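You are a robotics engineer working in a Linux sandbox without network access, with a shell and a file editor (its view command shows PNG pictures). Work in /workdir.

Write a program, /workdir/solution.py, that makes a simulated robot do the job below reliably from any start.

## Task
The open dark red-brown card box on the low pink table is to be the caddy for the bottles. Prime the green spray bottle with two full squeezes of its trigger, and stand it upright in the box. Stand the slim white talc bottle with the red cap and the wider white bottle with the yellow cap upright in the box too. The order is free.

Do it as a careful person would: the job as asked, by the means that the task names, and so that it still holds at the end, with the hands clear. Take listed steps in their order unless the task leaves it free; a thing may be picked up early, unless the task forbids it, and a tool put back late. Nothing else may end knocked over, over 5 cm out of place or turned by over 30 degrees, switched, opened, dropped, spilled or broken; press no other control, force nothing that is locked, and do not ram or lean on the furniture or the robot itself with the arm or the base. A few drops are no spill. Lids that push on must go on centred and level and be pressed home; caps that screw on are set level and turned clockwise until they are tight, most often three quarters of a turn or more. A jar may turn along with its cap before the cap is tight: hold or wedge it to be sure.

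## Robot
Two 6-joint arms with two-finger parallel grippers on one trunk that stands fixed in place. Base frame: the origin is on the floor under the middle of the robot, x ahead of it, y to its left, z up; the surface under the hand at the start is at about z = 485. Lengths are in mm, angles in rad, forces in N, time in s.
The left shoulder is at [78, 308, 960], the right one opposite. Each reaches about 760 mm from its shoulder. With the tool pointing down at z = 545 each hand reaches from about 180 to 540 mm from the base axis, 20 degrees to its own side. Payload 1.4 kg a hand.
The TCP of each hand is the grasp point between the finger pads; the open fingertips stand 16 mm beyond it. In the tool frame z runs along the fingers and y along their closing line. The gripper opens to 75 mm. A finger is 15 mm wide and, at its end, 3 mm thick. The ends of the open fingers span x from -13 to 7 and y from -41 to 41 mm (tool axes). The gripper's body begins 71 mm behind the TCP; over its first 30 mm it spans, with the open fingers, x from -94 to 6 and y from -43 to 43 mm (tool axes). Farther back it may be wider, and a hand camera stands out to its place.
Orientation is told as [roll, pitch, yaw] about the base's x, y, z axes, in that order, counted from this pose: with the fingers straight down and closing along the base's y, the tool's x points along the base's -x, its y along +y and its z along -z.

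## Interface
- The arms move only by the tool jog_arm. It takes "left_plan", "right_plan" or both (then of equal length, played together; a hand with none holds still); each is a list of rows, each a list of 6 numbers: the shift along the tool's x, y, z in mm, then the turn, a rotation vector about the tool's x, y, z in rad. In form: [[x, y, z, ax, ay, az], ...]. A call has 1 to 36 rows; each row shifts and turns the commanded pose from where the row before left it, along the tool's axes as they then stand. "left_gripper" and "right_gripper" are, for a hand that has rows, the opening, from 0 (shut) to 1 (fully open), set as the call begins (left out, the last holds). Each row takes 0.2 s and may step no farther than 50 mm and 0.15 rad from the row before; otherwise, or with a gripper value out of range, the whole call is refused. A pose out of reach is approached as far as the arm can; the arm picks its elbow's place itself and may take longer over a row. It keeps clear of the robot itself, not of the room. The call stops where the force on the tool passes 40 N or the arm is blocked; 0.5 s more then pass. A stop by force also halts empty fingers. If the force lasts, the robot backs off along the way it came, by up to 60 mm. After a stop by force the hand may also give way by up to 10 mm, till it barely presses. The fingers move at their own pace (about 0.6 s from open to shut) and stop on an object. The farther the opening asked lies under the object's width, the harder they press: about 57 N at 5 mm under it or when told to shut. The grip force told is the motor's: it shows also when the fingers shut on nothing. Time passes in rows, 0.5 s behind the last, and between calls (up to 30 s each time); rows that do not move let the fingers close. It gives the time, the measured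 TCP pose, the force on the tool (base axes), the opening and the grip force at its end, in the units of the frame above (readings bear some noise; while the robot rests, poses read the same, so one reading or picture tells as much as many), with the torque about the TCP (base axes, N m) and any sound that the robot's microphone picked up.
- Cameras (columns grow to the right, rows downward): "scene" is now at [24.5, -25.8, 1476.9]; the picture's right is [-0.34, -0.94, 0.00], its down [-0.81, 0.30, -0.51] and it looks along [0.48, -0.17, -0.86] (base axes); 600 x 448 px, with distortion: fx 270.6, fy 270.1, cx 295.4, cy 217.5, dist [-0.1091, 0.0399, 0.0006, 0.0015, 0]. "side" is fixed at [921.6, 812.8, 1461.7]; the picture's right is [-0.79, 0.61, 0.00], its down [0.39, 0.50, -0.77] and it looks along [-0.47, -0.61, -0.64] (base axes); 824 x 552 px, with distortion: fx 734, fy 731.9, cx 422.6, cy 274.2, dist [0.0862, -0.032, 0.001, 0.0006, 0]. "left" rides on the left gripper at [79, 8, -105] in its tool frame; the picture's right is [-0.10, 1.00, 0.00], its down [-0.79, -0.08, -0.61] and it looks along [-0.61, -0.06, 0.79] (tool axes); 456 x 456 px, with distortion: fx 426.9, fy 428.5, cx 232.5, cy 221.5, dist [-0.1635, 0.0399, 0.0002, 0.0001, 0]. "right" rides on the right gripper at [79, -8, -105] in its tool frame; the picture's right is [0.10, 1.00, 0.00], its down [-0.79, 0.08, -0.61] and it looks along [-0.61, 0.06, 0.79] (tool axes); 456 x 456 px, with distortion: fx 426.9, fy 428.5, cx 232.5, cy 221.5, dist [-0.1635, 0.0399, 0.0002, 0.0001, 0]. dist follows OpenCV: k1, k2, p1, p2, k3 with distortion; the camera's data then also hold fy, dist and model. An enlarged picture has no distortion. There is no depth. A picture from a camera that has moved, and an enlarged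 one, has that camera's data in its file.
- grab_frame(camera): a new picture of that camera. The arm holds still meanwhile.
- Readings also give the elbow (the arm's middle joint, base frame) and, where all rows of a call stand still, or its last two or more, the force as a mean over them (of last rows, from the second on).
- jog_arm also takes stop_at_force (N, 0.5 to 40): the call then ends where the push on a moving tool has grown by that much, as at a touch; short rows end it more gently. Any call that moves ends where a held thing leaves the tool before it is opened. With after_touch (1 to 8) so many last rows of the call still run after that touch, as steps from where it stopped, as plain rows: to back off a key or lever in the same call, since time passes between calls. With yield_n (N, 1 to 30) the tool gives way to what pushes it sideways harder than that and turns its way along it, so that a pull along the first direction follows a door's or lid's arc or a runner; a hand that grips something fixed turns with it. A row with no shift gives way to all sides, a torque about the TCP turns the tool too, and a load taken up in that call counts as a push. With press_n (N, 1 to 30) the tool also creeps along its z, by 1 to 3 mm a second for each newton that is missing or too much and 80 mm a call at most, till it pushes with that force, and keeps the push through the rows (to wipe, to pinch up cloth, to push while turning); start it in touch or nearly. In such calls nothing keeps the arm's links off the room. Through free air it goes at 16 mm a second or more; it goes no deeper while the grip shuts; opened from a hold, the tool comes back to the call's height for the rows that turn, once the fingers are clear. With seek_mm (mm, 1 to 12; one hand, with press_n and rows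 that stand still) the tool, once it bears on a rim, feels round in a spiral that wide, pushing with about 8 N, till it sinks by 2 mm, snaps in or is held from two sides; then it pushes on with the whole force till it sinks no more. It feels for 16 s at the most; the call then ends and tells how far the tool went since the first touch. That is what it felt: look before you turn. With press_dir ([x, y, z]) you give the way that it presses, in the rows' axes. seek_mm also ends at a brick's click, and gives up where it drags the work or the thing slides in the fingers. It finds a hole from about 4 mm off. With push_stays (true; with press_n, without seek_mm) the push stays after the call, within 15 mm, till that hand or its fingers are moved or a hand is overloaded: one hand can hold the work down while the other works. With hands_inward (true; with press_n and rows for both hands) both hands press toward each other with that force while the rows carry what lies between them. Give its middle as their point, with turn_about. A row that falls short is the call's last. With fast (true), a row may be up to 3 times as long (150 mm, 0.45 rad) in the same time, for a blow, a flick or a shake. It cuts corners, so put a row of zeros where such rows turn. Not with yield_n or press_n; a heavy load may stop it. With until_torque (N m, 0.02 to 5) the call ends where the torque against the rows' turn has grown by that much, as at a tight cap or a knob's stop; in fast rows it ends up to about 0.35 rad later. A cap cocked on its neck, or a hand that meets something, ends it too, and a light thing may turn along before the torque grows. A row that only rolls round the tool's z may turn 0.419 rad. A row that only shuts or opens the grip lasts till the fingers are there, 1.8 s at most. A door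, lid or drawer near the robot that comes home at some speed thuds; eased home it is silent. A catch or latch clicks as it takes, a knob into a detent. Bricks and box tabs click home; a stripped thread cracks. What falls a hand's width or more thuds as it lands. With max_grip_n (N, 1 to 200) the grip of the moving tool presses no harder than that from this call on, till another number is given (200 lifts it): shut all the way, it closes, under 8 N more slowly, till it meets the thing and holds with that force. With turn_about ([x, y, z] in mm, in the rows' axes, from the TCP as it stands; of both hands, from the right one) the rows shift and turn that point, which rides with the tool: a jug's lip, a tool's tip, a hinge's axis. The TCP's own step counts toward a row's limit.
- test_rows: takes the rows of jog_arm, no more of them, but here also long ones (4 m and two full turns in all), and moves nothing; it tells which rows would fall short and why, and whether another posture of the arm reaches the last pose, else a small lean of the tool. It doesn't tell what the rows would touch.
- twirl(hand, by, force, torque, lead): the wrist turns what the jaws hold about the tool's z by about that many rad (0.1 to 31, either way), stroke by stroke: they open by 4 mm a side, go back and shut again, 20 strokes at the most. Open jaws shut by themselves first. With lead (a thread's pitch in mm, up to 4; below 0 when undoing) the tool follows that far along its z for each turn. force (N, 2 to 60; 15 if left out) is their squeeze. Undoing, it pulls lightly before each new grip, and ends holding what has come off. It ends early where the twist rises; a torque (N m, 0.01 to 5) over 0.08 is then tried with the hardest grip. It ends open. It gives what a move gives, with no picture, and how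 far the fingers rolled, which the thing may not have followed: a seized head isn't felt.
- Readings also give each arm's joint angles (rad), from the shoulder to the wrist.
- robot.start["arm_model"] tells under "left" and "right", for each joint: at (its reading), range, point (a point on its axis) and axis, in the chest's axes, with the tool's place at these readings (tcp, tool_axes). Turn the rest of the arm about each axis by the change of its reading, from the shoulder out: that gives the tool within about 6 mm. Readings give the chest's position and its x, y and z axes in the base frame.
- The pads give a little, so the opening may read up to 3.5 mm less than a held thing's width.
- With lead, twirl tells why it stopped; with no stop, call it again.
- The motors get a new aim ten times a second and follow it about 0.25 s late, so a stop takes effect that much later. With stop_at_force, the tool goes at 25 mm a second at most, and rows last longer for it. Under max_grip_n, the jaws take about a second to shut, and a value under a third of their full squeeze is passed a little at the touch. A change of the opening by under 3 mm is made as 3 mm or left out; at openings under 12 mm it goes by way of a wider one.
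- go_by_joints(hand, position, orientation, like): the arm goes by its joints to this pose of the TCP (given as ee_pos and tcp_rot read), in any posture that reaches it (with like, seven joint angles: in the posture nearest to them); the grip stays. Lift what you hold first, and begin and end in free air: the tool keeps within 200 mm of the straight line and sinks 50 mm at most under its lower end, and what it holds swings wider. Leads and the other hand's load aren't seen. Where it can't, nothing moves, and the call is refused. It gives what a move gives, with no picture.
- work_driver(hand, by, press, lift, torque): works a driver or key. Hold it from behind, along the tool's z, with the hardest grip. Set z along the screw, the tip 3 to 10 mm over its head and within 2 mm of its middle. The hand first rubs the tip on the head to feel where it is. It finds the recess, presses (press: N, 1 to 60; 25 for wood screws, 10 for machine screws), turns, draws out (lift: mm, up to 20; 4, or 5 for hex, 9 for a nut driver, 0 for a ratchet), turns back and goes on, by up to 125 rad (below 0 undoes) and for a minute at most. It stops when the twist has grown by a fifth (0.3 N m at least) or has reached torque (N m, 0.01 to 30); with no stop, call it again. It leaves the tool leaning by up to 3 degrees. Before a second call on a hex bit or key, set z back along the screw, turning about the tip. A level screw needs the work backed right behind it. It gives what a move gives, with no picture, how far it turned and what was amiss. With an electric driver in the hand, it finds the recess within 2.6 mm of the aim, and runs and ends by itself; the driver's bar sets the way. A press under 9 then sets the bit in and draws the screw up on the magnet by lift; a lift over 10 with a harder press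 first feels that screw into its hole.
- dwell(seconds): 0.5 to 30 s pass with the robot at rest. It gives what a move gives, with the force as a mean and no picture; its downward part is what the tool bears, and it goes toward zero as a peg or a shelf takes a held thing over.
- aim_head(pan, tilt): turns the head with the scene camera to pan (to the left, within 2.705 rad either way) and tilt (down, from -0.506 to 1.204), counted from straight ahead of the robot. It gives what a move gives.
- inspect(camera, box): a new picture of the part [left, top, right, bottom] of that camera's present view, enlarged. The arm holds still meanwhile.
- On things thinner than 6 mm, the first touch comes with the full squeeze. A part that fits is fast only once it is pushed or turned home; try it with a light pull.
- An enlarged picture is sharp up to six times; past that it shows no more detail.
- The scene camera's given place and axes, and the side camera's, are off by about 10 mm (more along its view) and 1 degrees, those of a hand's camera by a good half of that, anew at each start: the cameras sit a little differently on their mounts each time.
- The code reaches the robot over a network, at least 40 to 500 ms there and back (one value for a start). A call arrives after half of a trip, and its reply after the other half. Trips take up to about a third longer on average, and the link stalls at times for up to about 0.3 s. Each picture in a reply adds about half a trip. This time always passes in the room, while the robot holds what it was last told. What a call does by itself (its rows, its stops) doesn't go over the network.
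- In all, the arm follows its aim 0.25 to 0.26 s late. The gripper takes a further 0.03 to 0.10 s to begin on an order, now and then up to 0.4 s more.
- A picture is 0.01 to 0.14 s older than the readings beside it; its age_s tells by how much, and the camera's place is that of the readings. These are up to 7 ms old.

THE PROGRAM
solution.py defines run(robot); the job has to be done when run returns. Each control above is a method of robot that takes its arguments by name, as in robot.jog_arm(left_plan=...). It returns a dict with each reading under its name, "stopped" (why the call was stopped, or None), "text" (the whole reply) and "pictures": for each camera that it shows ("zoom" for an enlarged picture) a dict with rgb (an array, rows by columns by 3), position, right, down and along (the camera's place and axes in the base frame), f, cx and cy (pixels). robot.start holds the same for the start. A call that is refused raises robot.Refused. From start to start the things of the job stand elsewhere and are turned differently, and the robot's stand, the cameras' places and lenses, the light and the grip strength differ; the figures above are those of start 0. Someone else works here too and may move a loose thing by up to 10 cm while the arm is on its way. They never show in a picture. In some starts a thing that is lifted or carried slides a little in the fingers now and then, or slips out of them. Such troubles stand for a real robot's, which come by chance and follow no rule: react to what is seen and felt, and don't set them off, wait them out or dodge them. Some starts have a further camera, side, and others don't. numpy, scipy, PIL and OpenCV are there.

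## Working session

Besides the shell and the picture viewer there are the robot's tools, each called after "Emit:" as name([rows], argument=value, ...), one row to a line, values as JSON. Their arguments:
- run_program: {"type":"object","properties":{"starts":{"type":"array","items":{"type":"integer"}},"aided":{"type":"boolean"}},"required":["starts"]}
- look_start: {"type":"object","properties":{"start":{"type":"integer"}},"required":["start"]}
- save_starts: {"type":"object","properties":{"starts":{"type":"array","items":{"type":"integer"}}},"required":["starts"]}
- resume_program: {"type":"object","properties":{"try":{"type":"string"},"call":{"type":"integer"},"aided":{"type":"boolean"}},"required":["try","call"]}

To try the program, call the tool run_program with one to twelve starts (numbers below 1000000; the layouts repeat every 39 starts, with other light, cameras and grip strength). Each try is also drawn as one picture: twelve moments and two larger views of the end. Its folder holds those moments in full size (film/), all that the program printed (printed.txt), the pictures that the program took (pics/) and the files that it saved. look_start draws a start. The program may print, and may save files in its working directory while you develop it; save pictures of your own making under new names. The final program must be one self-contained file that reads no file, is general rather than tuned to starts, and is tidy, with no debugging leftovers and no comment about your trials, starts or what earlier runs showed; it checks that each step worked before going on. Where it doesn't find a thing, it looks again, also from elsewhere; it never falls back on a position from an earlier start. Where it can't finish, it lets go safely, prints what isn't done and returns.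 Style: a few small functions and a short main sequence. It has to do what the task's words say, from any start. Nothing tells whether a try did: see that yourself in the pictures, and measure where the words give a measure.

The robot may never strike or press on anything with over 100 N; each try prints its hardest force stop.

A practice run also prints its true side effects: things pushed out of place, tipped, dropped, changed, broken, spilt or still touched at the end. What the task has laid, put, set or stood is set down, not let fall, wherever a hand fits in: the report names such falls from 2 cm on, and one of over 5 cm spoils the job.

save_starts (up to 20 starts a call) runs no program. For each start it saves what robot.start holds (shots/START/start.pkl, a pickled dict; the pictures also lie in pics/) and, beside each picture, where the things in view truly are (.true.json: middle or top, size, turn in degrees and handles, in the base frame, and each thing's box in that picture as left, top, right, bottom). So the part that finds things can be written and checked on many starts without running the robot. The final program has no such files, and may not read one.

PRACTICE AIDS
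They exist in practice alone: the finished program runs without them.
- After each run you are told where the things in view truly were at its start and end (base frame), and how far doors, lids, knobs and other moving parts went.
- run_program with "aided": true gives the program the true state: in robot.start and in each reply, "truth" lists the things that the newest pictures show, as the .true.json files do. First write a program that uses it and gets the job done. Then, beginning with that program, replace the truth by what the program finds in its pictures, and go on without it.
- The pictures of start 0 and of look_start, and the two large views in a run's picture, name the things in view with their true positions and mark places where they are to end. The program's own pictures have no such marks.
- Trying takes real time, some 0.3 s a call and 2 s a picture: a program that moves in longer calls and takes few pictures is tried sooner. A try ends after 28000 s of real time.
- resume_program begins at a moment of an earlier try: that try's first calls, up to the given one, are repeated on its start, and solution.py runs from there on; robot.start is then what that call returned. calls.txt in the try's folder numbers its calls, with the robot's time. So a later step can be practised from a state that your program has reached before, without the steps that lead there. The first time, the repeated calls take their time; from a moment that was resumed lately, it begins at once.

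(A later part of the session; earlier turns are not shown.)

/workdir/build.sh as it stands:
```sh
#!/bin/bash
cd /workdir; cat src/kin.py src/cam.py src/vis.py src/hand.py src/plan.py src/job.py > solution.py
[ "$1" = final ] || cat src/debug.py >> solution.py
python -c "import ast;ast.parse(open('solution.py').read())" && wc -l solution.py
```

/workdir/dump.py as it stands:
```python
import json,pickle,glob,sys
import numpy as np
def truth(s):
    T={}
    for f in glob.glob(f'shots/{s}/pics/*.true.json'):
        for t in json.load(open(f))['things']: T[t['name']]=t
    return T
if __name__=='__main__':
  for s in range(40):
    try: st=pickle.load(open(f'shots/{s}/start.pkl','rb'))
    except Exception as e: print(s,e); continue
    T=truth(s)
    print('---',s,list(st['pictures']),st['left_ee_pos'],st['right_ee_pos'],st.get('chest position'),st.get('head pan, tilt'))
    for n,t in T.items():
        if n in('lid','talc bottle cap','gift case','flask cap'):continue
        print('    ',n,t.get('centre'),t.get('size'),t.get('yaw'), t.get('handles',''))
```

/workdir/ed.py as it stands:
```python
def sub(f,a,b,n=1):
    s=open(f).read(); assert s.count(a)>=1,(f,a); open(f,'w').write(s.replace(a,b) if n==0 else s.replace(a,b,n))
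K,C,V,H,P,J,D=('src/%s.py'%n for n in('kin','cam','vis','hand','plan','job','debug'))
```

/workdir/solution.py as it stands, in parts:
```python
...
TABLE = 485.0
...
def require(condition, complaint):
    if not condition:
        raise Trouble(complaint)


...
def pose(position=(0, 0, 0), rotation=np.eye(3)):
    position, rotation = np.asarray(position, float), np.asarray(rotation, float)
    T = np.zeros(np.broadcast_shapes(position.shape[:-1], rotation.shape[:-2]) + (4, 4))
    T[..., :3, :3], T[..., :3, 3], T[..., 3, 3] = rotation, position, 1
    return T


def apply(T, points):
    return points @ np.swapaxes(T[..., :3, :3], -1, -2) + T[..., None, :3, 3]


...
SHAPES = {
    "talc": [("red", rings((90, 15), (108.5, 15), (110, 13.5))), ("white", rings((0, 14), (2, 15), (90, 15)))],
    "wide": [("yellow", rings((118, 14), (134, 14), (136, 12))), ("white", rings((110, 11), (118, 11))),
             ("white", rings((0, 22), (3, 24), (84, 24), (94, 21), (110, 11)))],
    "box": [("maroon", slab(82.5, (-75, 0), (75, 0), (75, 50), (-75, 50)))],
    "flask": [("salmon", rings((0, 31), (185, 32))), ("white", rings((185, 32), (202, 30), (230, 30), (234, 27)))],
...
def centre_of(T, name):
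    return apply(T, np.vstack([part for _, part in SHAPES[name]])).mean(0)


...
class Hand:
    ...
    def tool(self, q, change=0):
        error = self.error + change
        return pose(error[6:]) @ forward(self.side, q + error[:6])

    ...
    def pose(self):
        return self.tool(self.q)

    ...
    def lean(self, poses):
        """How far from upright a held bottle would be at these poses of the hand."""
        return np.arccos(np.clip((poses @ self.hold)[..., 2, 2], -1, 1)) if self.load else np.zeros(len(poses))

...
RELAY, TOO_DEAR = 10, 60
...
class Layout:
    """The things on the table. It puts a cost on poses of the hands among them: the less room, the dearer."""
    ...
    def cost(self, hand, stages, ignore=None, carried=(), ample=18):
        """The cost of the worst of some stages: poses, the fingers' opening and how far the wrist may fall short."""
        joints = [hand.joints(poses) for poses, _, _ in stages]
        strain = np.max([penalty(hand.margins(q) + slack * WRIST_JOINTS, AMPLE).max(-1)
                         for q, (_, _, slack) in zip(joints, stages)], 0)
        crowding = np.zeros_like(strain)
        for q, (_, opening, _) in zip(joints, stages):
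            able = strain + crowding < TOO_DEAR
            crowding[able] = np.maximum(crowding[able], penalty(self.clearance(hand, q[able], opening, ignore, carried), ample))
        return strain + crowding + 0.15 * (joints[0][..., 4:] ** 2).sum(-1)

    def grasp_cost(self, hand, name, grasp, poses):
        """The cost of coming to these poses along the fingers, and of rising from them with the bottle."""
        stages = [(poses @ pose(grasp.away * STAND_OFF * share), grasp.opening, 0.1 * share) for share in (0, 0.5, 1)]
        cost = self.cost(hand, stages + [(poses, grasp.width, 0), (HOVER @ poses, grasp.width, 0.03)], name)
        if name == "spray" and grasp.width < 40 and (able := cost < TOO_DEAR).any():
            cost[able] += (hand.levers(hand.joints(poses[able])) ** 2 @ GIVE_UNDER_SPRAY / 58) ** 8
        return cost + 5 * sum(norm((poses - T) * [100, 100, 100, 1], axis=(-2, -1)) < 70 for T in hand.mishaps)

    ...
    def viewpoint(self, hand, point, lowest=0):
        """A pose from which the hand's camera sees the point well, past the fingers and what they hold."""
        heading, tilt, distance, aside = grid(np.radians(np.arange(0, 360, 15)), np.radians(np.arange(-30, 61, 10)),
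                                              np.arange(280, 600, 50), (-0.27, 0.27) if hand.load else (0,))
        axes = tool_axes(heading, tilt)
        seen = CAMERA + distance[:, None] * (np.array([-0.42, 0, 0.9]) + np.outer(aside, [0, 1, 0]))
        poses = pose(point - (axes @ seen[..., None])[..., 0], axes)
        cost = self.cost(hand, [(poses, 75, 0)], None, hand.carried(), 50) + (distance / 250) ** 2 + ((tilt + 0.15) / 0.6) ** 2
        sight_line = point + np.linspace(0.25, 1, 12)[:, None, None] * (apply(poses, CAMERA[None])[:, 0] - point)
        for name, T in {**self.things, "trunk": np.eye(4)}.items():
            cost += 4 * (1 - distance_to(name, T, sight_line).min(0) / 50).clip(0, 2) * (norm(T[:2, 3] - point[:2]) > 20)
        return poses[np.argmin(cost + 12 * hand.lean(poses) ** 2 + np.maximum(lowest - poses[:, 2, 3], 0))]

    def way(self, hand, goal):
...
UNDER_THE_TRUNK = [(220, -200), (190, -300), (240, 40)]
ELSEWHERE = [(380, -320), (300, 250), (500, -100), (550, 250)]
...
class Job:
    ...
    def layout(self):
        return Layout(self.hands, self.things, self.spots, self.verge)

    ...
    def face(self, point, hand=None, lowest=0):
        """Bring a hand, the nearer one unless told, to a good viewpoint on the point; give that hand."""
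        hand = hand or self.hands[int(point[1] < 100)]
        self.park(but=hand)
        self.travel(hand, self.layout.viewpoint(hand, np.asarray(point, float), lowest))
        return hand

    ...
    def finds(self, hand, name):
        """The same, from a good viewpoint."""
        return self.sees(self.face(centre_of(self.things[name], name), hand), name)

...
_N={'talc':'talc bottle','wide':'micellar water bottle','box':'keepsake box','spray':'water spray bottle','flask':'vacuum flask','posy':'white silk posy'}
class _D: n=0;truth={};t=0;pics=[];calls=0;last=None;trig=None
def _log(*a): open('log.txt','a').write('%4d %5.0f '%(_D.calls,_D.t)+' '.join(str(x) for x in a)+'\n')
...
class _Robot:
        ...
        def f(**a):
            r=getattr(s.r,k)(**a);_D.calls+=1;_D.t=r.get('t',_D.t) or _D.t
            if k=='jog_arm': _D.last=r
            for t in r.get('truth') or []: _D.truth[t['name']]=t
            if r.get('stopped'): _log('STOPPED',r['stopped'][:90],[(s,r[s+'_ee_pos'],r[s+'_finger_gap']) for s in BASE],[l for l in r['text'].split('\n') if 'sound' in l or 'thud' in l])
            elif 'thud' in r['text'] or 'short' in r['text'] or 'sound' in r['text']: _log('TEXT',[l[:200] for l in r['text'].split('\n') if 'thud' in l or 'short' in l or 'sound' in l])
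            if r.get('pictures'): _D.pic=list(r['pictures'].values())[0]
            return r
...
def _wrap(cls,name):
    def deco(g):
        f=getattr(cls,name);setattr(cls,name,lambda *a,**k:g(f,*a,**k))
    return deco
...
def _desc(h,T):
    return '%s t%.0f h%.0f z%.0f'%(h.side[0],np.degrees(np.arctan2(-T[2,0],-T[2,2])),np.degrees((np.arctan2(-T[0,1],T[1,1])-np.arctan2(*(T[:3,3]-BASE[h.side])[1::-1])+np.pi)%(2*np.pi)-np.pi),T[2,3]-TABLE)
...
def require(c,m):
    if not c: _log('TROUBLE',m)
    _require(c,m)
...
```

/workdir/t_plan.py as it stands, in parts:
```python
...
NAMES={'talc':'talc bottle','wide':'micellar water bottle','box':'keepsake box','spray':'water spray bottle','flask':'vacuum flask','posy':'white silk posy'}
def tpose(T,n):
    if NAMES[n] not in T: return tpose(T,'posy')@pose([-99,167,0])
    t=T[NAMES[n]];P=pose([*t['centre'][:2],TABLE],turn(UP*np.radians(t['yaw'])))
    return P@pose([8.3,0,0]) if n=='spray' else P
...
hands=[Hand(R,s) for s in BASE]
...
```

```bash
cd /workdir; for d in runs/031_* runs/023_*; do echo "$d"; awk '/STEP/{st=$5" "$6} st=="stow spray" && /hold|lower|sight/{print}' $d/log.txt | awk '/hold/{f=1} f' | sed -E 's/ +/ /g; s/ E \[.*//; s/ [0-9]+\/-?[0-9]+//g; s/ -[0-9]+\/-?[0-9]+//g' | cut -d' ' -f4- | grep -v UNSEEN| cut -c1-90 | sed 's/^/     /'; done 2>/dev/null | head -120
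```

```text
runs/031_start108
     hold 50 spray q 0.44 m 2.6 [ 2.2 0.2 -1.6] [ 0.2 0.7 -0. ] gap 23.8
     hold 52 spray q 0.44 m 0.2 [0.3 0. 0.1] [ 0.1 -0.1 -0.2] gap 23.8
     sight 53 r box q 0.48 m 3.0 s 2.1 [ 2.5 -1.5 -4.2] [1.1 0. 1.5]
     lower r t50 h-61 z210 -> 1 xy [ 1.6 -0.5] gap 23.8
     sight 55 r spray q 0.59 m 1.9 s 1.7 [0.8 5.3 4.3] [-0.4 1.2 1. ]
runs/031_start111
     hold 53 spray q 0.48 m 16.9 [ 8.4 -1.4 -6.3] [-0.6 -1.4 -0.7] gap 23.8
     sight 54 r box q 0.82 m 6.3 s 0.3 [ 4.9 1.1 -11.4] [-0.1 0.5 -0.7]
     lower r t-13 h93 z224 -> -3 xy [-0. -0.5] gap 23.8
     sight 56 r spray q 0.57 m 1.2 s 0.6 [-0.4 -4.3 0.3] [ 1.3 0.6 -0.3]
runs/031_start112
     hold 43 spray q 0.49 m 2.3 [-0.1 0.4 2.2] [ 0.5 0.4 -0.2] gap 23.8
     hold 45 spray q 0.74 m 1.7 [-0.5 0.3 2.1] [ 0.1 2.7 -0.1] gap 23.8
     sight 46 r box q 0.70 m 1.5 s 2.1 [-2.1 3.2 -9.7] [ 1.2 0.2 -0.2]
     lower r t69 h-45 z211 -> 1 xy [2.2 0.4] gap 23.8
     sight 48 r spray q 0.66 m 0.5 s 2.0 [-0.8 1.1 1.4] [-0.2 -0.9 0.3]
runs/031_start113
     hold 48 spray q 0.69 m 7.1 [-0.1 -0.6 6.3] [-0.2 -0.1 -0.4] gap 24.0
     hold 50 spray q 0.75 m 0.6 [-0.1 0.4 1.1] [-0.1 -3.2 -0.3] gap 24.0
     sight 51 r box q 0.85 m 1.8 s 1.5 [ 1.3 -12.8 3.4] [-0.8 -0.2 -1.7]
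     lower r t40 h15 z207 -> 7 xy [ 1.9 -0.2] gap 24.0
     sight 53 r spray q 0.61 m 0.7 s 2.3 [ 2.6 -1.5 -0.7] [ 0.4 -0.6 -2.4]
runs/031_start114
     hold 57 spray q 0.60 m 1.3 [ 0. -0.4 1.7] [-0.5 0.9 0. ] gap 23.8
     hold 59 spray q 0.59 m 1.2 [-0. 1.2 0.2] [0.5 0.6 0.2] gap 23.8
     sight 60 l box q 0.69 m 2.2 s 1.4 [ 4.5 13. 3.4] [ 0. -0.5 2. ]
     lower l t49 h1 z209 -> 1 xy [ 1.7 -0.2] gap 23.8
     sight 62 l spray q 0.66 m 1.7 s 2.0 [3. 3.4 1. ] [-0.6 -1.7 -1.5]
runs/031_start115
     hold 66 spray q 0.69 m 1.0 [-10.1 0.4 -4.2] [ 0.1 -0.8 -0.2] gap 23.8
     hold 68 spray q 0.72 m 1.0 [-2.9 0.4 0.5] [-0.1 7.1 -0.2] gap 23.8
     sight 69 r box q 0.56 m 2.5 s 1.8 [ 7.8 -3.8 -2.6] [-0.4 -0.9 -0.4]
     lower r t70 h-48 z229 -> 45 xy [4.3 2. ] gap 23.8
     hold 72 spray q 0.66 m 0.3 [ 2.6 -0.3 0.6] [ 0.1 3.8 -0. ] gap 23.8
     lower r t70 h-35 z224 -> 9 xy [1.5 2. ] gap 23.8
     sight 74 r spray q 0.67 m 1.0 s 2.3 [18.5 4.5 5.9] [-0.4 -0.6 0.6]
     sight 75 r spray q 0.59 m 1.9 s 1.3 [ 3.5 4.7 -5.7] [-0.4 2. 0.1]
     sight 78 r spray q 0.63 m 1.1 s 1.4 [0.5 2. 1.2] [0.6 1.2 0.2]
     sight 79 r spray q 0.69 m 3.4 s 1.9 [-8. -4.1 4. ] [-0.3 0.1 2.5]
     sight 80 r spray q 0.59 m 1.5 s 1.5 [ 4. -2.2 2.2] [ 0.5 -1.2 -0.5]
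     hold 83 spray q 0.62 m 0.8 [-2.9 0.5 -1.5] [ 0.1 1.6 -0.4] gap 23.8
     hold 85 spray q 0.76 m 2.4 [0.5 0.2 2.7] [ 0.1 3.5 -0.2] gap 23.8
     sight 86 r box q 0.59 m 3.6 s 2.2 [-18.1 -3. -5.1] [ 0.4 0.6 -0.2]
     lower r t70 h-47 z214 -> 10 xy [1.3 1.4] gap 23.8
     sight 88 r spray q 0.71 m 1.8 s 1.9 [4.6 4.5 6.1] [-0.8 0.5 0.3]
runs/031_start116
     hold 41 spray q 0.57 m 1.7 [-2.2 0.3 -4.2] [ 0.1 1.2 -0.3] gap 23.8
     hold 43 spray q 0.66 m 1.5 [ 0.6 -0.4 -0.2] [-0.6 0.5 -0.3] gap 23.8
     sight 44 r box q 0.60 m 7.2 s 1.8 [11.4 -4.4 -9.1] [-0.3 0.1 0.2]
     lower r t50 h-35 z216 -> 7 xy [0.7 1. ] gap 23.8
     sight 46 r spray q 0.54 m 4.2 s 2.1 [-1.3 0.3 2.6] [ 2.5 1.1 -0.9]
runs/031_start117
     hold 39 spray q 0.49 m 3.3 [1.4 0.9 5.5] [0.2 1.3 0.3] gap 23.8
     sight 40 r box q 0.79 m 6.1 s 0.4 [ 1.3 1.7 -9.6] [-0.1 -0.3 1.3]
     lower r t-15 h92 z208 -> 9 xy [-1.2 -0.2] gap 23.8
     sight 42 r spray q 0.47 m 0.8 s 0.6 [-1.9 -0.5 0.6] [0.2 1.2 0.5]
     sight 43 r talc q 0.77 m 1.0 s 2.0 [-0.8 6.6 4.1] [ 4.2 0.9 -0.3]
runs/031_start118
     hold 52 spray q 0.60 m 0.9 [-0.3 -0.2 1.4] [ 0.1 0.5 -0.2] gap 23.8
     hold 54 spray q 0.55 m 1.0 [-0. -0.8 0.2] [-0.6 0.3 -0. ] gap 23.8
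     sight 55 r box q 0.78 m 2.5 s 1.4 [ 0.9 -16.5 -2.1] [-0.5 0.6 -1.3]
     lower r t49 h-30 z210 -> -1 xy [2.2 1.7] gap 23.8
     sight 57 r spray q 0.63 m 1.5 s 2.2 [1.3 4.2 2.1] [ 0.6 -1.6 0.5]
runs/031_start119
     hold 48 spray q 0.64 m 5.6 [-4.3 0.5 -0.1] [ 0.4 -1.5 0.1] gap 23.8
     hold 50 spray q 0.64 m 0.6 [-0.6 0. 1.5] [ 0.1 -1.6 0.1] gap 23.8
     sight 51 r box q 0.87 m 4.3 s 1.1 [-6.8 1.6 -7.7] [1. 1.3 0.5]
     lower r t31 h8 z215 -> -1 xy [ 2. -0.1] gap 23.8
     sight 53 r spray q 0.51 m 1.5 s 1.9 [-4.1 -5.3 3.2] [ 0.6 -1.3 -0.4]
runs/031_start120
     hold 68 spray q 0.55 m 4.6 [-1.6 0.3 3.7] [ 0.4 1. -0.1] gap 23.8
     hold 70 spray q 0.58 m 0.9 [-0.7 0.1 1.8] [-0.1 -0.3 -0. ] gap 23.8
     sight 71 r box q 0.79 m 1.8 s 1.0 [-4.7 2.2 -3.3] [-0.2 1.3 1.1]
     lower r t29 h7 z208 -> 7 xy [1.4 1. ] gap 23.8
     sight 73 r spray q 0.45 m 2.2 s 2.3 [-6.2 -4.6 3. ] [-0.6 1.4 0.1]
runs/031_start121
     hold 44 spray q 0.35 m 13.0 [ 6.2 -0.8 1.5] [ 0.1 -4.4 -0. ] gap 24.0
     sight 45 l box q 0.93 m 8.5 s 0.4 [ -3.9 -3.5 -14.9] [-0.6 0.4 0.7]
     lower l t-30 h-93 z217 -> 20 xy [ 0.9 -0.4] gap 24.0
     sight 47 l spray q 0.50 m 3.8 s 0.6 [1.4 0.5 5.4] [-0.4 -1.8 -0.2]
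     sight 48 l talc q 0.72 m 4.5 s 0.9 [-8.2 -9.6 -1.8] [-1. 2.7 0.3]
runs/023_start101
     hold 48 spray q 0.55 m 0.7 [ 0.2 0.6 -0.1] [-0. -4. 0.3] gap 23.8
     sight 49 r box q 0.98 m 0.0 s 12.0 [-0.2 0.4 0. ] [ 0. 0. -0.1]
     lower r t15 h48 z210 -> -1 xy [0.1 1.8] gap 23.8
     sight 51 r spray q 0.46 m 2.1 s 1.3 [-0.9 0.7 6.1] [ 1.4 -1.1 -0.5]
     sight 52 r talc q 0.82 m 2.0 s 0.5 [-9.3 8. -0.2] [ 1.3 -0.1 -0.1]
runs/023_start109
     hold 54 spray q 0.56 m 1.2 [1.7 0.1 0.5] [-0.4 -3. -0. ] gap 23.7
     hold 56 spray q 0.65 m 1.2 [0.2 0.1 0.7] [-0.6 -0.7 -0.2] gap 23.7
     sight 57 r box q 0.75 m 0.3 s 1.2 [ 0.9 2.7 -1.3] [-0. 0.1 0. ]
     lower r t42 h-22 z210 -> 0 xy [ 1.6 -0.4] gap 23.7
     sight 59 r spray q 0.56 m 4.0 s 2.1 [12.3 3.9 -3.5] [-1. 1.4 0.1]
runs/023_start110
     hold 50 spray q 0.63 m 1.6 [ 0.9 0.3 -0.9] [ 0.5 -4.4 0.3] gap 23.8
     hold 52 spray q 0.51 m 0.5 [-0.2 0. -1.8] [ 0.2 -2.7 0. ] gap 23.8
     sight 53 r box q 0.83 m 1.6 s 1.8 [ 0.5 9.3 -7.2] [1.2 0.3 0.1]
     lower r t43 h-27 z210 -> 1 xy [1.5 1.5] gap 23.8
     sight 55 r spray q 0.61 m 5.1 s 2.4 [16.6 0.7 -0.3] [ 0.8 1.9 -1. ]
runs/023_start124
     hold 41 spray q 0.67 m 4.3 [-3.6 0.3 0.7] [ 0.2 -1.4 0.2] gap 23.8
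     hold 43 spray q 0.77 m 3.8 [-4.1 -0.5 -0.1] [-0. 0.8 0.4] gap 23.8
     sight 44 l box q 0.76 m 2.4 s 1.3 [ 5.5 11.4 -0.7] [ 0.1 -0.2 1.8]
     hold 46 spray q 0.78 m 0.3 [-0.2 -0.2 0.7] [-0. 0.2 0.2] gap 23.8
     lower l t40 h-16 z210 -> 8 xy [-0.3 0.1] gap 23.8
     sight 48 l spray q 0.62 m 0.3 s 2.4 [ 5.9 -3.1 1.4] [-1. 0.4 0.2]
     sight 49 r spray q 0.56 m 0.3 s 0.8 [ 1. 0.5 -2.1] [ 0.4 0.2 -0.2]
     sight 52 r spray q 0.59 m 0.3 s 0.6 [ 0.9 -2.6 -0.9] [ 0.2 0.3 -0.4]
     sight 53 r spray q 0.59 m 2.4 s 1.6 [ 3. -2.6 3.2] [-2.1 -1.1 -0.7]
     sight 54 r spray q 0.57 m 1.9 s 1.2 [ 2.2 -2.3 -0.2] [-1.5 -1. -0.5]
     hold 57 spray q 0.55 m 7.3 [-3.6 0.4 1.1] [0.9 1.3 0.2] gap 23.8
     hold 59 spray q 0.75 m 5.4 [-1.7 0.1 4.6] [-0.4 -1.7 -0.2] gap 23.8
     sight 60 r box q 0.58 m 9.9 s 0.9 [ 7.6 6.8 -12.6] [1. 0.9 1.2]
     lower r t29 h-27 z208 -> 14 xy [ 0.9 -0.1] gap 23.8
     sight 62 r spray q 0.50 m 5.8 s 1.9 [-1.5 2.7 9.3] [-0.9 -1.7 2.3]
runs/023_start127
     hold 39 spray q 0.48 m 1.6 [-1.7 -0.4 1.1] [-0.1 -2.8 0.2] gap 31.4
     hold 41 spray q 0.54 m 1.4 [-1.2 -0.3 1.2] [-0.1 -3.5 0.2] gap 31.4
     sight 42 l box q 0.79 m 1.8 s 3.8 [ 6.7 0.5 -2.4] [ 0.8 -0. 1.2]
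```

```bash
cd /workdir; cat > e.py <<'EOF'
from ed import *
sub(P,"            able = strain + crowding < TOO_DEAR\n","            able = strain + crowding < 2 * TOO_DEAR\n")
sub(P,"(able := cost < TOO_DEAR)","(able := cost < 2 * TOO_DEAR)")
sub(P,'''        return poses[np.argmin(cost + 12 * hand.lean(poses) ** 2 + np.maximum(lowest - poses[:, 2, 3], 0))]
''','''        cost += 12 * hand.lean(poses) ** 2 + np.maximum(lowest - poses[:, 2, 3], 0)
        require(cost.min() < 2 * TOO_DEAR, f"the {hand.side} hand has no viewpoint on {point[:2].round()}")
        return poses[np.argmin(cost)]
''')
sub(J,"self.layout.viewpoint(hand, np.asarray(point, float), lowest)","self.layout.viewpoint(hand, np.maximum(point, [190, -np.inf, 0]), lowest)")
EOF
python e.py; cat > src/exp.py <<'EOF'
@_wrap(Job,'stow')
def _(f,j,st):
    _D.alt=None;_D.job=j
    require(j.finds(st.hand,'box'),'box');f(j,st)
@_wrap(Job,'hover_over_box')
def _(f,j,h,slot):
    r=f(j,h,slot)
    if _D.alt is None: _D.alt=(h.error.copy(),j.things['box'].copy())
    return r
@_wrap(Hand,'lower')
def _(f,h,goal):
    r=f(h,goal);n=h.load
    if getattr(_D,'alt',None) and 'keepsake box' in _D.truth:
        p=np.array([[-8.3*(n=='spray'),0,{'spray':112,'talc':55,'wide':68}[n]]])
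        true=np.subtract(_D.truth[_N[n]]['centre'],_D.truth['keepsake box']['centre'])[:2]
        main=apply(h.pose@h.hold,p)[0,:2]-_D.job.things['box'][:2,3]
        alt=apply(h.tool(h.q,_D.alt[0]-h.error)@h.hold,p)[0,:2]-_D.alt[1][:2,3]
        _log('ABS',n,_desc(h,goal),'main',true-main,'alt',true-alt)
    _D.alt=None
    return r
EOF
./build.sh; cat src/exp.py >> solution.py
cat > t_vp.py <<'EOF'
exec(open('t_plan.py').read().split("if __name__")[0])
for s in range(39):
    T=truth(s);things={n:tpose(T,n) for n in NAMES};L=Layout(hands,things,[t[:2,3] for t in things.values()],125);o=''
    pts=[(centre_of(things[n],n),0,n) for n in SHAPES]+[(np.array([x,y,TABLE+100.]),TABLE+350,(x,y)) for x,y in UNDER_THE_TRUNK+ELSEWHERE]
    for p,low,n in pts:
        for h in (hands if n=='box' else [hands[int(p[1]<100)]]):
            try: L.viewpoint(h,np.maximum(p,[190,-np.inf,0]),low)
            except Trouble: o+=' %s %s %s'%(h.side,n,p[:2].round())
    if o: print(s,o,flush=True)
EOF
OMP_NUM_THREADS=1 python t_vp.py
```

```text
1347 solution.py
```

Emit:
run_program(starts=[154,151,147,153,155,157,173,163,184,140,148,149], aided=true)

```text
start 154: the program ran to its end; ended at 604 s after 329 calls; force stops 0; side effects: none; picture: runs/032_start154/film.png
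truly, at the start (base frame, mm): water spray bottle trigger middle [489.0, 170.0, 665.0], turned to -0.0 degrees (shut 0.0, open 20.0); water spray bottle middle [519.0, 163.0, 597.0], turned -14.0 degrees; gift case top [658.0, -104.0, 489.0], turned -9.0 degrees; talc bottle middle [332.0, 25.0, 538.0], turned 142.0 degrees; micellar water bottle middle [401.0, 105.0, 551.0], turned 45.0 degrees; white silk posy middle [431.0, -170.0, 597.0], turned 45.0 degrees; flask cap middle [243.0, -122.0, 703.0], turned 45.0 degrees; small vase middle [435.0, -173.0, 533.0], turned 45.0 degrees; vacuum flask middle [243.0, -122.0, 596.0], turned 45.0 degrees; talc bottle cap middle [332.0, 25.0, 585.0], turned 142.0 degrees; bubble tissue box middle [276.0, -343.0, 533.0], turned 42.0 degrees; lid middle [401.0, 105.0, 612.0], turned 45.0 degrees; keepsake box middle [658.0, -104.0, 510.0], turned -9.0 degrees
truly, at the end (base frame, mm): water spray bottle trigger middle [658.0, -96.0, 669.0], turned to -0.0 degrees (shut 0.0, open 20.0); water spray bottle middle [685.0, -111.0, 601.0], turned -28.0 degrees; gift case top [666.0, -105.0, 489.0], turned -8.0 degrees; talc bottle middle [642.0, -50.0, 542.0], turned 152.0 degrees; micellar water bottle middle [630.0, -143.0, 555.0], turned -33.0 degrees; flask cap middle [243.0, -122.0, 703.0], turned 45.0 degrees; white silk posy middle [431.0, -170.0, 597.0], turned 45.0 degrees; bubble tissue box middle [276.0, -343.0, 533.0], turned 42.0 degrees
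truly, parts that move: water spray bottle trigger turns from 0 (shut) to 20 (open) degrees: -0 at the start, -0 to 20 on the way, -0 at the end

start 151: the program ran to its end; ended at 455 s after 227 calls; force stops 0; side effects: none; picture: runs/032_start151/film.png
truly, at the start (base frame, mm): water spray bottle trigger middle [602.0, 56.0, 665.0], turned to -0.0 degrees (shut 0.0, open 20.0); water spray bottle middle [602.0, 87.0, 597.0], turned 90.0 degrees; gift case top [626.0, -200.0, 489.0], turned 169.0 degrees; talc bottle middle [305.0, -113.0, 538.0], turned -72.0 degrees; micellar water bottle middle [376.0, 58.0, 551.0], turned -51.0 degrees; white silk posy middle [405.0, -266.0, 597.0], turned 45.0 degrees; lid middle [376.0, 58.0, 612.0], turned -51.0 degrees; flask cap middle [217.0, -219.0, 703.0], turned 45.0 degrees; talc bottle cap middle [305.0, -113.0, 585.0], turned -72.0 degrees; small vase middle [409.0, -269.0, 533.0], turned 45.0 degrees; vacuum flask middle [217.0, -219.0, 596.0], turned 45.0 degrees; keepsake box middle [626.0, -200.0, 510.0], turned 169.0 degrees; bubble tissue box middle [251.0, -439.0, 533.0], turned 42.0 degrees
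truly, at the end (base frame, mm): water spray bottle trigger middle [601.0, -187.0, 669.0], turned to -0.0 degrees (shut 0.0, open 20.0); water spray bottle middle [627.0, -203.0, 601.0], turned -32.0 degrees; gift case top [627.0, -200.0, 489.0], turned 169.0 degrees; talc bottle middle [601.0, -144.0, 542.0], turned -33.0 degrees; micellar water bottle middle [665.0, -160.0, 555.0], turned -134.0 degrees; flask cap middle [217.0, -219.0, 703.0], turned 45.0 degrees; white silk posy middle [405.0, -266.0, 597.0], turned 45.0 degrees; bubble tissue box middle [251.0, -439.0, 533.0], turned 42.0 degrees; vacuum flask middle [217.0, -219.0, 596.0], turned 45.0 degrees; small vase middle [409.0, -269.0, 533.0], turned 45.0 degrees
truly, parts that move: water spray bottle trigger turns from 0 (shut) to 20 (open) degrees: -0 at the start, -0 to 20 on the way, -0 at the end

start 147: the program ran to its end; ended at 830 s after 427 calls; force stops 0; side effects: none; picture: runs/032_start147/film.png
truly, at the start (base frame, mm): water spray bottle trigger middle [521.0, 95.0, 665.0], turned to -0.0 degrees (shut 0.0, open 20.0); water spray bottle middle [545.0, 76.0, 597.0], turned -39.0 degrees; gift case top [615.0, -157.0, 489.0], turned 87.0 degrees; talc bottle middle [283.0, 31.0, 538.0], turned -105.0 degrees; micellar water bottle middle [394.0, -28.0, 551.0], turned -146.0 degrees; white silk posy middle [363.0, -237.0, 597.0], turned 45.0 degrees; flask cap middle [175.0, -190.0, 703.0], turned 45.0 degrees; lid middle [394.0, -28.0, 612.0], turned -146.0 degrees; talc bottle cap middle [283.0, 31.0, 585.0], turned -105.0 degrees; vacuum flask middle [175.0, -190.0, 596.0], turned 45.0 degrees; small vase middle [368.0, -240.0, 533.0], turned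 45.0 degrees; keepsake box middle [615.0, -157.0, 510.0], turned 87.0 degrees; bubble tissue box middle [209.0, -410.0, 533.0], turned 42.0 degrees
truly, at the end (base frame, mm): water spray bottle trigger middle [620.0, -122.0, 669.0], turned to -0.0 degrees (shut 0.0, open 20.0); water spray bottle middle [648.0, -135.0, 601.0], turned -24.0 degrees; gift case top [616.0, -157.0, 489.0], turned 87.0 degrees; talc bottle middle [571.0, -126.0, 542.0], turned 74.0 degrees; micellar water bottle middle [579.0, -186.0, 555.0], turned 156.0 degrees; white silk posy middle [363.0, -237.0, 597.0], turned 45.0 degrees; flask cap middle [175.0, -190.0, 703.0], turned 45.0 degrees; bubble tissue box middle [209.0, -410.0, 533.0], turned 42.0 degrees; vacuum flask middle [175.0, -190.0, 596.0], turned 45.0 degrees; small vase middle [368.0, -240.0, 533.0], turned 45.0 degrees
truly, parts that move: water spray bottle trigger turns from 0 (shut) to 20 (open) degrees: -0 at the start, -0 to 20 on the way, -0 at the end; desk lamp switch slides from 0 (shut) to 2 (open) mm: -0 at the start, -0 to -0 on the way, -0 at the end
Trouble: the talc bottle isn't where it was
Trouble: the spray bottle didn't come down where it should
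Trouble: the spray bottle didn't come down where it should

start 153: the program ran to its end; ended at 599 s after 316 calls; force stops 0; side effects: none; picture: runs/032_start153/film.png
truly, at the start (base frame, mm): water spray bottle trigger middle [285.0, 15.0, 665.0], turned to -0.0 degrees (shut 0.0, open 20.0); water spray bottle middle [279.0, 45.0, 597.0], turned 102.0 degrees; gift case top [607.0, 20.0, 489.0], turned 19.0 degrees; talc bottle middle [255.0, -153.0, 538.0], turned 132.0 degrees; micellar water bottle middle [430.0, -2.0, 551.0], turned -34.0 degrees; white silk posy middle [475.0, -226.0, 597.0], turned 90.0 degrees; flask cap middle [308.0, -325.0, 703.0], turned 90.0 degrees; lid middle [430.0, -2.0, 612.0], turned -34.0 degrees; talc bottle cap middle [255.0, -153.0, 585.0], turned 132.0 degrees; small vase middle [480.0, -225.0, 533.0], turned 90.0 degrees; vacuum flask middle [308.0, -325.0, 596.0], turned 90.0 degrees; keepsake box middle [607.0, 20.0, 510.0], turned 19.0 degrees; bubble tissue box middle [488.0, -457.0, 533.0], turned 87.0 degrees
truly, at the end (base frame, mm): water spray bottle trigger middle [604.0, 35.0, 669.0], turned to -0.0 degrees (shut 0.0, open 20.0); water spray bottle middle [631.0, 21.0, 601.0], turned -27.0 degrees; gift case top [607.0, 20.0, 489.0], turned 19.0 degrees; talc bottle middle [559.0, 50.0, 542.0], turned -121.0 degrees; micellar water bottle middle [593.0, -28.0, 555.0], turned -62.0 degrees; flask cap middle [308.0, -325.0, 703.0], turned 90.0 degrees; vacuum flask middle [308.0, -325.0, 596.0], turned 90.0 degrees; white silk posy middle [475.0, -226.0, 597.0], turned 90.0 degrees; soft handbag middle [481.0, 750.0, 823.0]; pink shoulder strap middle [562.0, 748.0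, 782.0]; bubble tissue box middle [488.0, -457.0, 533.0], turned 87.0 degrees; black compact lid middle [230.0, -810.0, 821.0], turned to -0.0 degrees (shut 0.0, open 120.0)
truly, parts that move: water spray bottle trigger turns from 0 (shut) to 20 (open) degrees: -0 at the start, -0 to 20 on the way, -0 at the end; black compact lid turns from 0 (shut) to 120 (open) degrees: -0 at the start, -0 to -0 on the way, -0 at the end
Trouble: the right arm was stopped: stopped in row 7 (right hand): the held thing left the tool; the commanded pose is now the measured one

start 155: the program ran to its end; ended at 418 s after 204 calls; force stops 0; side effects: none; picture: runs/032_start155/film.png
truly, at the start (base frame, mm): water spray bottle trigger middle [495.0, 94.0, 665.0], turned to -0.0 degrees (shut 0.0, open 20.0); water spray bottle middle [525.0, 90.0, 597.0], turned -9.0 degrees; gift case top [611.0, -184.0, 489.0], turned -160.0 degrees; talc bottle middle [378.0, -124.0, 538.0], turned 98.0 degrees; micellar water bottle middle [368.0, -35.0, 551.0], turned -140.0 degrees; white silk posy middle [358.0, -289.0, 597.0], turned 45.0 degrees; flask cap middle [170.0, -241.0, 703.0], turned 45.0 degrees; talc bottle cap middle [378.0, -124.0, 585.0], turned 98.0 degrees; lid middle [368.0, -35.0, 612.0], turned -140.0 degrees; vacuum flask middle [170.0, -241.0, 596.0], turned 45.0 degrees; small vase middle [363.0, -292.0, 533.0], turned 45.0 degrees; bubble tissue box middle [204.0, -462.0, 533.0], turned 42.0 degrees; keepsake box middle [611.0, -184.0, 510.0], turned -160.0 degrees
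truly, at the end (base frame, mm): water spray bottle trigger middle [638.0, -197.0, 669.0], turned to -0.0 degrees (shut 0.0, open 20.0); water spray bottle middle [666.0, -209.0, 601.0], turned -25.0 degrees; gift case top [625.0, -188.0, 489.0], turned -157.0 degrees; talc bottle middle [618.0, -254.0, 542.0], turned 92.0 degrees; micellar water bottle middle [578.0, -163.0, 555.0], turned -121.0 degrees; white silk posy middle [358.0, -289.0, 597.0], turned 45.0 degrees; flask cap middle [170.0, -241.0, 703.0], turned 45.0 degrees; bubble tissue box middle [204.0, -462.0, 533.0], turned 42.0 degrees; vacuum flask middle [170.0, -241.0, 596.0], turned 45.0 degrees; small vase middle [363.0, -292.0, 533.0], turned 45.0 degrees
truly, parts that move: water spray bottle trigger turns from 0 (shut) to 20 (open) degrees: -0 at the start, -0 to 20 on the way, -0 at the end

start 157: the program ran to its end; ended at 427 s after 245 calls; force stops 0; side effects: none; picture: runs/032_start157/film.png
truly, at the start (base frame, mm): water spray bottle trigger middle [407.0, 111.0, 665.0], turned to -0.0 degrees (shut 0.0, open 20.0); water spray bottle middle [378.0, 101.0, 597.0], turned -161.0 degrees; gift case top [620.0, 24.0, 489.0], turned 179.0 degrees; talc bottle middle [284.0, -153.0, 538.0], turned 104.0 degrees; micellar water bottle middle [369.0, -155.0, 551.0], turned -122.0 degrees; lid middle [369.0, -155.0, 612.0], turned -122.0 degrees; flask cap middle [358.0, -330.0, 703.0], turned 90.0 degrees; talc bottle cap middle [284.0, -153.0, 585.0], turned 104.0 degrees; white silk posy middle [525.0, -230.0, 597.0], turned 90.0 degrees; vacuum flask middle [358.0, -330.0, 596.0], turned 90.0 degrees; small vase middle [530.0, -230.0, 533.0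], turned 90.0 degrees; keepsake box middle [620.0, 24.0, 510.0], turned 179.0 degrees; bubble tissue box middle [538.0, -462.0, 533.0], turned 87.0 degrees
truly, at the end (base frame, mm): water spray bottle trigger middle [672.0, 37.0, 669.0], turned to -0.0 degrees (shut 0.0, open 20.0); water spray bottle middle [644.0, 25.0, 601.0], turned -157.0 degrees; gift case top [620.0, 24.0, 489.0], turned 179.0 degrees; talc bottle middle [581.0, -29.0, 542.0], turned 153.0 degrees; micellar water bottle middle [593.0, 66.0, 555.0], turned -114.0 degrees; flask cap middle [358.0, -330.0, 703.0], turned 90.0 degrees; vacuum flask middle [358.0, -330.0, 596.0], turned 90.0 degrees; soft handbag middle [530.0, 700.0, 823.0]; white silk posy middle [525.0, -230.0, 597.0], turned 90.0 degrees; pink shoulder strap middle [612.0, 698.0, 782.0]; bubble tissue box middle [538.0, -462.0, 533.0], turned 87.0 degrees
truly, parts that move: water spray bottle trigger turns from 0 (shut) to 20 (open) degrees: -0 at the start, -0 to 20 on the way, -0 at the end

start 173: the program ran to its end; ended at 522 s after 282 calls; force stops 1, the hardest at 40 N; side effects: none; picture: runs/032_start173/film.png
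truly, at the start (base frame, mm): water spray bottle trigger middle [624.0, 86.0, 665.0], turned to -0.0 degrees (shut 0.0, open 20.0); water spray bottle middle [634.0, 57.0, 597.0], turned -71.0 degrees; gift case top [679.0, -151.0, 489.0], turned -43.0 degrees; talc bottle middle [438.0, -49.0, 538.0], turned 55.0 degrees; micellar water bottle middle [400.0, 18.0, 551.0], turned -42.0 degrees; flask cap middle [231.0, -231.0, 703.0], turned 45.0 degrees; lid middle [400.0, 18.0, 612.0], turned -42.0 degrees; white silk posy middle [419.0, -279.0, 597.0], turned 45.0 degrees; talc bottle cap middle [438.0, -49.0, 585.0], turned 55.0 degrees; vacuum flask middle [231.0, -231.0, 596.0], turned 45.0 degrees; small vase middle [423.0, -282.0, 533.0], turned 45.0 degrees; bubble tissue box middle [265.0, -452.0, 533.0], turned 42.0 degrees
truly, at the end (base frame, mm): water spray bottle trigger middle [666.0, -99.0, 669.0], turned to -0.0 degrees (shut 0.0, open 20.0); water spray bottle middle [694.0, -110.0, 601.0], turned -21.0 degrees; gift case top [680.0, -151.0, 489.0], turned -43.0 degrees; talc bottle middle [636.0, -151.0, 542.0], turned 20.0 degrees; micellar water bottle middle [689.0, -198.0, 555.0], turned -119.0 degrees; flask cap middle [231.0, -231.0, 703.0], turned 45.0 degrees; white silk posy middle [419.0, -279.0, 597.0], turned 45.0 degrees; vacuum flask middle [231.0, -231.0, 596.0], turned 45.0 degrees; bubble tissue box middle [265.0, -452.0, 533.0], turned 42.0 degrees; small vase middle [423.0, -282.0, 533.0], turned 45.0 degrees
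truly, parts that move: water spray bottle trigger turns from 0 (shut) to 20 (open) degrees: -0 at the start, -0 to 20 on the way, -0 at the end; desk lamp switch slides from 0 (shut) to 2 (open) mm: -0 at the start, -0 to -0 on the way, -0 at the end
Trouble: the left arm was stopped: stopped in row 5 (left hand): the force on the tool passed its limit at 40 N (the readings are from after the stop); the commanded pose is now the measured one

start 163: the program ran to its end; ended at 449 s after 245 calls; force stops 0; side effects: none; picture: runs/032_start163/film.png
truly, at the start (base frame, mm): water spray bottle trigger middle [661.0, 111.0, 665.0], turned to -0.0 degrees (shut 0.0, open 20.0); water spray bottle middle [644.0, 137.0, 597.0], turned 123.0 degrees; gift case top [566.0, -157.0, 489.0], turned -151.0 degrees; talc bottle middle [467.0, -30.0, 538.0], turned 159.0 degrees; micellar water bottle middle [388.0, -49.0, 551.0], turned -42.0 degrees; flask cap middle [223.0, -223.0, 703.0], turned 45.0 degrees; white silk posy middle [411.0, -271.0, 597.0], turned 45.0 degrees; lid middle [388.0, -49.0, 612.0], turned -42.0 degrees; talc bottle cap middle [467.0, -30.0, 585.0], turned 159.0 degrees; vacuum flask middle [223.0, -223.0, 596.0], turned 45.0 degrees; small vase middle [416.0, -274.0, 533.0], turned 45.0 degrees; keepsake box middle [566.0, -157.0, 510.0], turned -151.0 degrees; bubble tissue box middle [257.0, -444.0, 533.0], turned 42.0 degrees
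truly, at the end (base frame, mm): water spray bottle trigger middle [636.0, -191.0, 669.0], turned to -0.0 degrees (shut 0.0, open 20.0); water spray bottle middle [612.0, -172.0, 601.0], turned 142.0 degrees; gift case top [566.0, -157.0, 489.0], turned -151.0 degrees; talc bottle middle [555.0, -224.0, 542.0], turned 69.0 degrees; micellar water bottle middle [518.0, -138.0, 555.0], turned -71.0 degrees; flask cap middle [223.0, -223.0, 703.0], turned 45.0 degrees; white silk posy middle [411.0, -271.0, 597.0], turned 45.0 degrees; bubble tissue box middle [257.0, -444.0, 533.0], turned 42.0 degrees; vacuum flask middle [223.0, -223.0, 596.0], turned 45.0 degrees; small vase middle [416.0, -274.0, 533.0], turned 45.0 degrees; talc bottle cap middle [555.0, -224.0, 589.0], turned 69.0 degrees; lid middle [518.0, -138.0, 616.0], turned -71.0 degrees
truly, parts that move: water spray bottle trigger turns from 0 (shut) to 20 (open) degrees: -0 at the start, -0 to 20 on the way, -0 at the end

start 184: the program ran to its end; ended at 486 s after 252 calls; force stops 0; side effects: none; picture: runs/032_start184/film.png
truly, at the start (base frame, mm): water spray bottle trigger middle [558.0, 237.0, 665.0], turned to -0.0 degrees (shut 0.0, open 20.0); water spray bottle middle [582.0, 218.0, 597.0], turned -38.0 degrees; gift case top [644.0, 18.0, 489.0], turned 97.0 degrees; talc bottle middle [284.0, -67.0, 538.0], turned 56.0 degrees; micellar water bottle middle [366.0, 34.0, 551.0], turned 24.0 degrees; lid middle [366.0, 34.0, 612.0], turned 24.0 degrees; flask cap middle [230.0, -206.0, 703.0], turned 45.0 degrees; talc bottle cap middle [284.0, -67.0, 585.0], turned 56.0 degrees; white silk posy middle [418.0, -253.0, 597.0], turned 45.0 degrees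; vacuum flask middle [230.0, -206.0, 596.0], turned 45.0 degrees; small vase middle [422.0, -257.0, 533.0], turned 45.0 degrees; keepsake box middle [644.0, 18.0, 510.0], turned 97.0 degrees
truly, at the end (base frame, mm): water spray bottle trigger middle [647.0, 44.0, 669.0], turned to -0.0 degrees (shut 0.0, open 20.0); water spray bottle middle [670.0, 24.0, 601.0], turned -40.0 degrees; gift case top [644.0, 18.0, 489.0], turned 97.0 degrees; talc bottle middle [599.0, 49.0, 542.0], turned 139.0 degrees; micellar water bottle middle [612.0, -29.0, 555.0], turned 100.0 degrees; flask cap middle [230.0, -206.0, 703.0], turned 45.0 degrees; white silk posy middle [418.0, -253.0, 597.0], turned 45.0 degrees; bubble tissue box middle [264.0, -426.0, 533.0], turned 42.0 degrees; vacuum flask middle [230.0, -206.0, 596.0], turned 45.0 degrees; small vase middle [422.0, -257.0, 533.0], turned 45.0 degrees
truly, parts that move: water spray bottle trigger turns from 0 (shut) to 20 (open) degrees: -0 at the start, -0 to 20 on the way, -0 at the end

start 140: the program ran to its end; ended at 478 s after 277 calls; force stops 0; side effects: spray tipped; spray on the floor; picture: runs/032_start140/film.png
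truly, at the start (base frame, mm): water spray bottle trigger middle [405.0, 165.0, 665.0], turned to -0.0 degrees (shut 0.0, open 20.0); water spray bottle middle [428.0, 144.0, 597.0], turned -43.0 degrees; gift case top [529.0, -280.0, 489.0], turned -87.0 degrees; talc bottle middle [301.0, -125.0, 538.0], turned 140.0 degrees; micellar water bottle middle [309.0, -12.0, 551.0], turned -141.0 degrees; white silk posy middle [263.0, -337.0, 597.0], turned 45.0 degrees; lid middle [309.0, -12.0, 612.0], turned -141.0 degrees; talc bottle cap middle [301.0, -125.0, 585.0], turned 140.0 degrees; small vase middle [267.0, -341.0, 533.0], turned 45.0 degrees; keepsake box middle [529.0, -280.0, 510.0], turned -87.0 degrees; vacuum flask middle [75.0, -290.0, 596.0], turned 45.0 degrees; bubble tissue box middle [109.0, -511.0, 533.0], turned 42.0 degrees
truly, at the end (base frame, mm): water spray bottle trigger middle [133.0, 401.0, 21.0], turned to -0.0 degrees (shut 0.0, open 20.0); water spray bottle middle [83.0, 455.0, 27.0], turned 68.0 degrees; gift case top [529.0, -280.0, 489.0], turned -87.0 degrees; talc bottle middle [480.0, -326.0, 542.0], turned -66.0 degrees; micellar water bottle middle [486.0, -250.0, 555.0], turned 159.0 degrees; white silk posy middle [263.0, -337.0, 597.0], turned 45.0 degrees; talc bottle cap middle [480.0, -326.0, 589.0], turned -66.0 degrees; lid middle [486.0, -250.0, 616.0], turned 159.0 degrees; small vase middle [267.0, -341.0, 533.0], turned 45.0 degrees; vacuum flask middle [75.0, -290.0, 596.0], turned 45.0 degrees; bubble tissue box middle [109.0, -511.0, 533.0], turned 42.0 degrees
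truly, parts that move: water spray bottle trigger turns from 0 (shut) to 20 (open) degrees: -0 at the start, -0 to 20 on the way, -0 at the end
Trouble: the spray bottle is out of reach that way
Trouble: the right arm was stopped: stopped in row 6 (right hand): the held thing left the tool; the commanded pose is now the measured one
Not done: the spray bottle hasn't been stood in the box.

start 148: the program ran to its end; ended at 546 s after 247 calls; force stops 0; side effects: none; picture: runs/032_start148/film.png
truly, at the start (base frame, mm): water spray bottle trigger middle [622.0, 71.0, 665.0], turned to -0.0 degrees (shut 0.0, open 20.0); water spray bottle middle [624.0, 102.0, 597.0], turned 86.0 degrees; gift case top [626.0, -185.0, 489.0], turned -100.0 degrees; talc bottle middle [245.0, -134.0, 538.0], turned 58.0 degrees; micellar water bottle middle [341.0, 41.0, 551.0], turned 82.0 degrees; white silk posy middle [392.0, -251.0, 597.0], turned 45.0 degrees; small vase middle [396.0, -255.0, 533.0], turned 45.0 degrees; flask cap middle [204.0, -204.0, 703.0], turned 45.0 degrees; talc bottle cap middle [245.0, -134.0, 585.0], turned 58.0 degrees; keepsake box middle [626.0, -185.0, 510.0], turned -100.0 degrees; vacuum flask middle [204.0, -204.0, 596.0], turned 45.0 degrees; bubble tissue box middle [237.0, -424.0, 533.0], turned 42.0 degrees; lid middle [341.0, 41.0, 612.0], turned 82.0 degrees
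truly, at the end (base frame, mm): water spray bottle trigger middle [616.0, -191.0, 669.0], turned to -0.0 degrees (shut 0.0, open 20.0); water spray bottle middle [643.0, -207.0, 601.0], turned -32.0 degrees; gift case top [626.0, -185.0, 489.0], turned -100.0 degrees; talc bottle middle [568.0, -209.0, 542.0], turned 96.0 degrees; micellar water bottle middle [595.0, -142.0, 555.0], turned -90.0 degrees; white silk posy middle [392.0, -251.0, 597.0], turned 45.0 degrees; flask cap middle [204.0, -204.0, 703.0], turned 45.0 degrees; bubble tissue box middle [237.0, -424.0, 533.0], turned 42.0 degrees; vacuum flask middle [204.0, -204.0, 596.0], turned 45.0 degrees; small vase middle [396.0, -255.0, 533.0], turned 45.0 degrees; talc bottle cap middle [568.0, -209.0, 589.0], turned 96.0 degrees
truly, parts that move: water spray bottle trigger turns from 0 (shut) to 20 (open) degrees: -0 at the start, -0 to 20 on the way, -0 at the end
Trouble: the spray bottle is out of reach that way

start 149: the program ran to its end; ended at 532 s after 259 calls; force stops 0; side effects: none; picture: runs/032_start149/film.png
truly, at the start (base frame, mm): water spray bottle trigger middle [662.0, 26.0, 665.0], turned to -0.0 degrees (shut 0.0, open 20.0); water spray bottle middle [662.0, 56.0, 597.0], turned 90.0 degrees; gift case top [657.0, -183.0, 489.0], turned -37.0 degrees; talc bottle middle [298.0, -30.0, 538.0], turned 178.0 degrees; micellar water bottle middle [477.0, 68.0, 551.0], turned 39.0 degrees; flask cap middle [226.0, -210.0, 703.0], turned 45.0 degrees; white silk posy middle [414.0, -258.0, 597.0], turned 45.0 degrees; lid middle [477.0, 68.0, 612.0], turned 39.0 degrees; talc bottle cap middle [298.0, -30.0, 585.0], turned 178.0 degrees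; vacuum flask middle [226.0, -210.0, 596.0], turned 45.0 degrees; small vase middle [418.0, -261.0, 533.0], turned 45.0 degrees; bubble tissue box middle [259.0, -431.0, 533.0], turned 42.0 degrees; keepsake box middle [657.0, -183.0, 510.0], turned -37.0 degrees
truly, at the end (base frame, mm): water spray bottle trigger middle [654.0, -212.0, 669.0], turned to -0.0 degrees (shut 0.0, open 20.0); water spray bottle middle [681.0, -197.0, 601.0], turned 30.0 degrees; gift case top [657.0, -183.0, 489.0], turned -37.0 degrees; talc bottle middle [601.0, -203.0, 542.0], turned -9.0 degrees; micellar water bottle middle [662.0, -128.0, 555.0], turned -20.0 degrees; flask cap middle [226.0, -210.0, 703.0], turned 45.0 degrees; white silk posy middle [414.0, -258.0, 597.0], turned 45.0 degrees; bubble tissue box middle [259.0, -431.0, 533.0], turned 42.0 degrees; vacuum flask middle [226.0, -210.0, 596.0], turned 45.0 degrees; small vase middle [418.0, -261.0, 533.0], turned 45.0 degrees
truly, parts that move: water spray bottle trigger turns from 0 (shut) to 20 (open) degrees: -0 at the start, -0 to 20 on the way, -0 at the end
```

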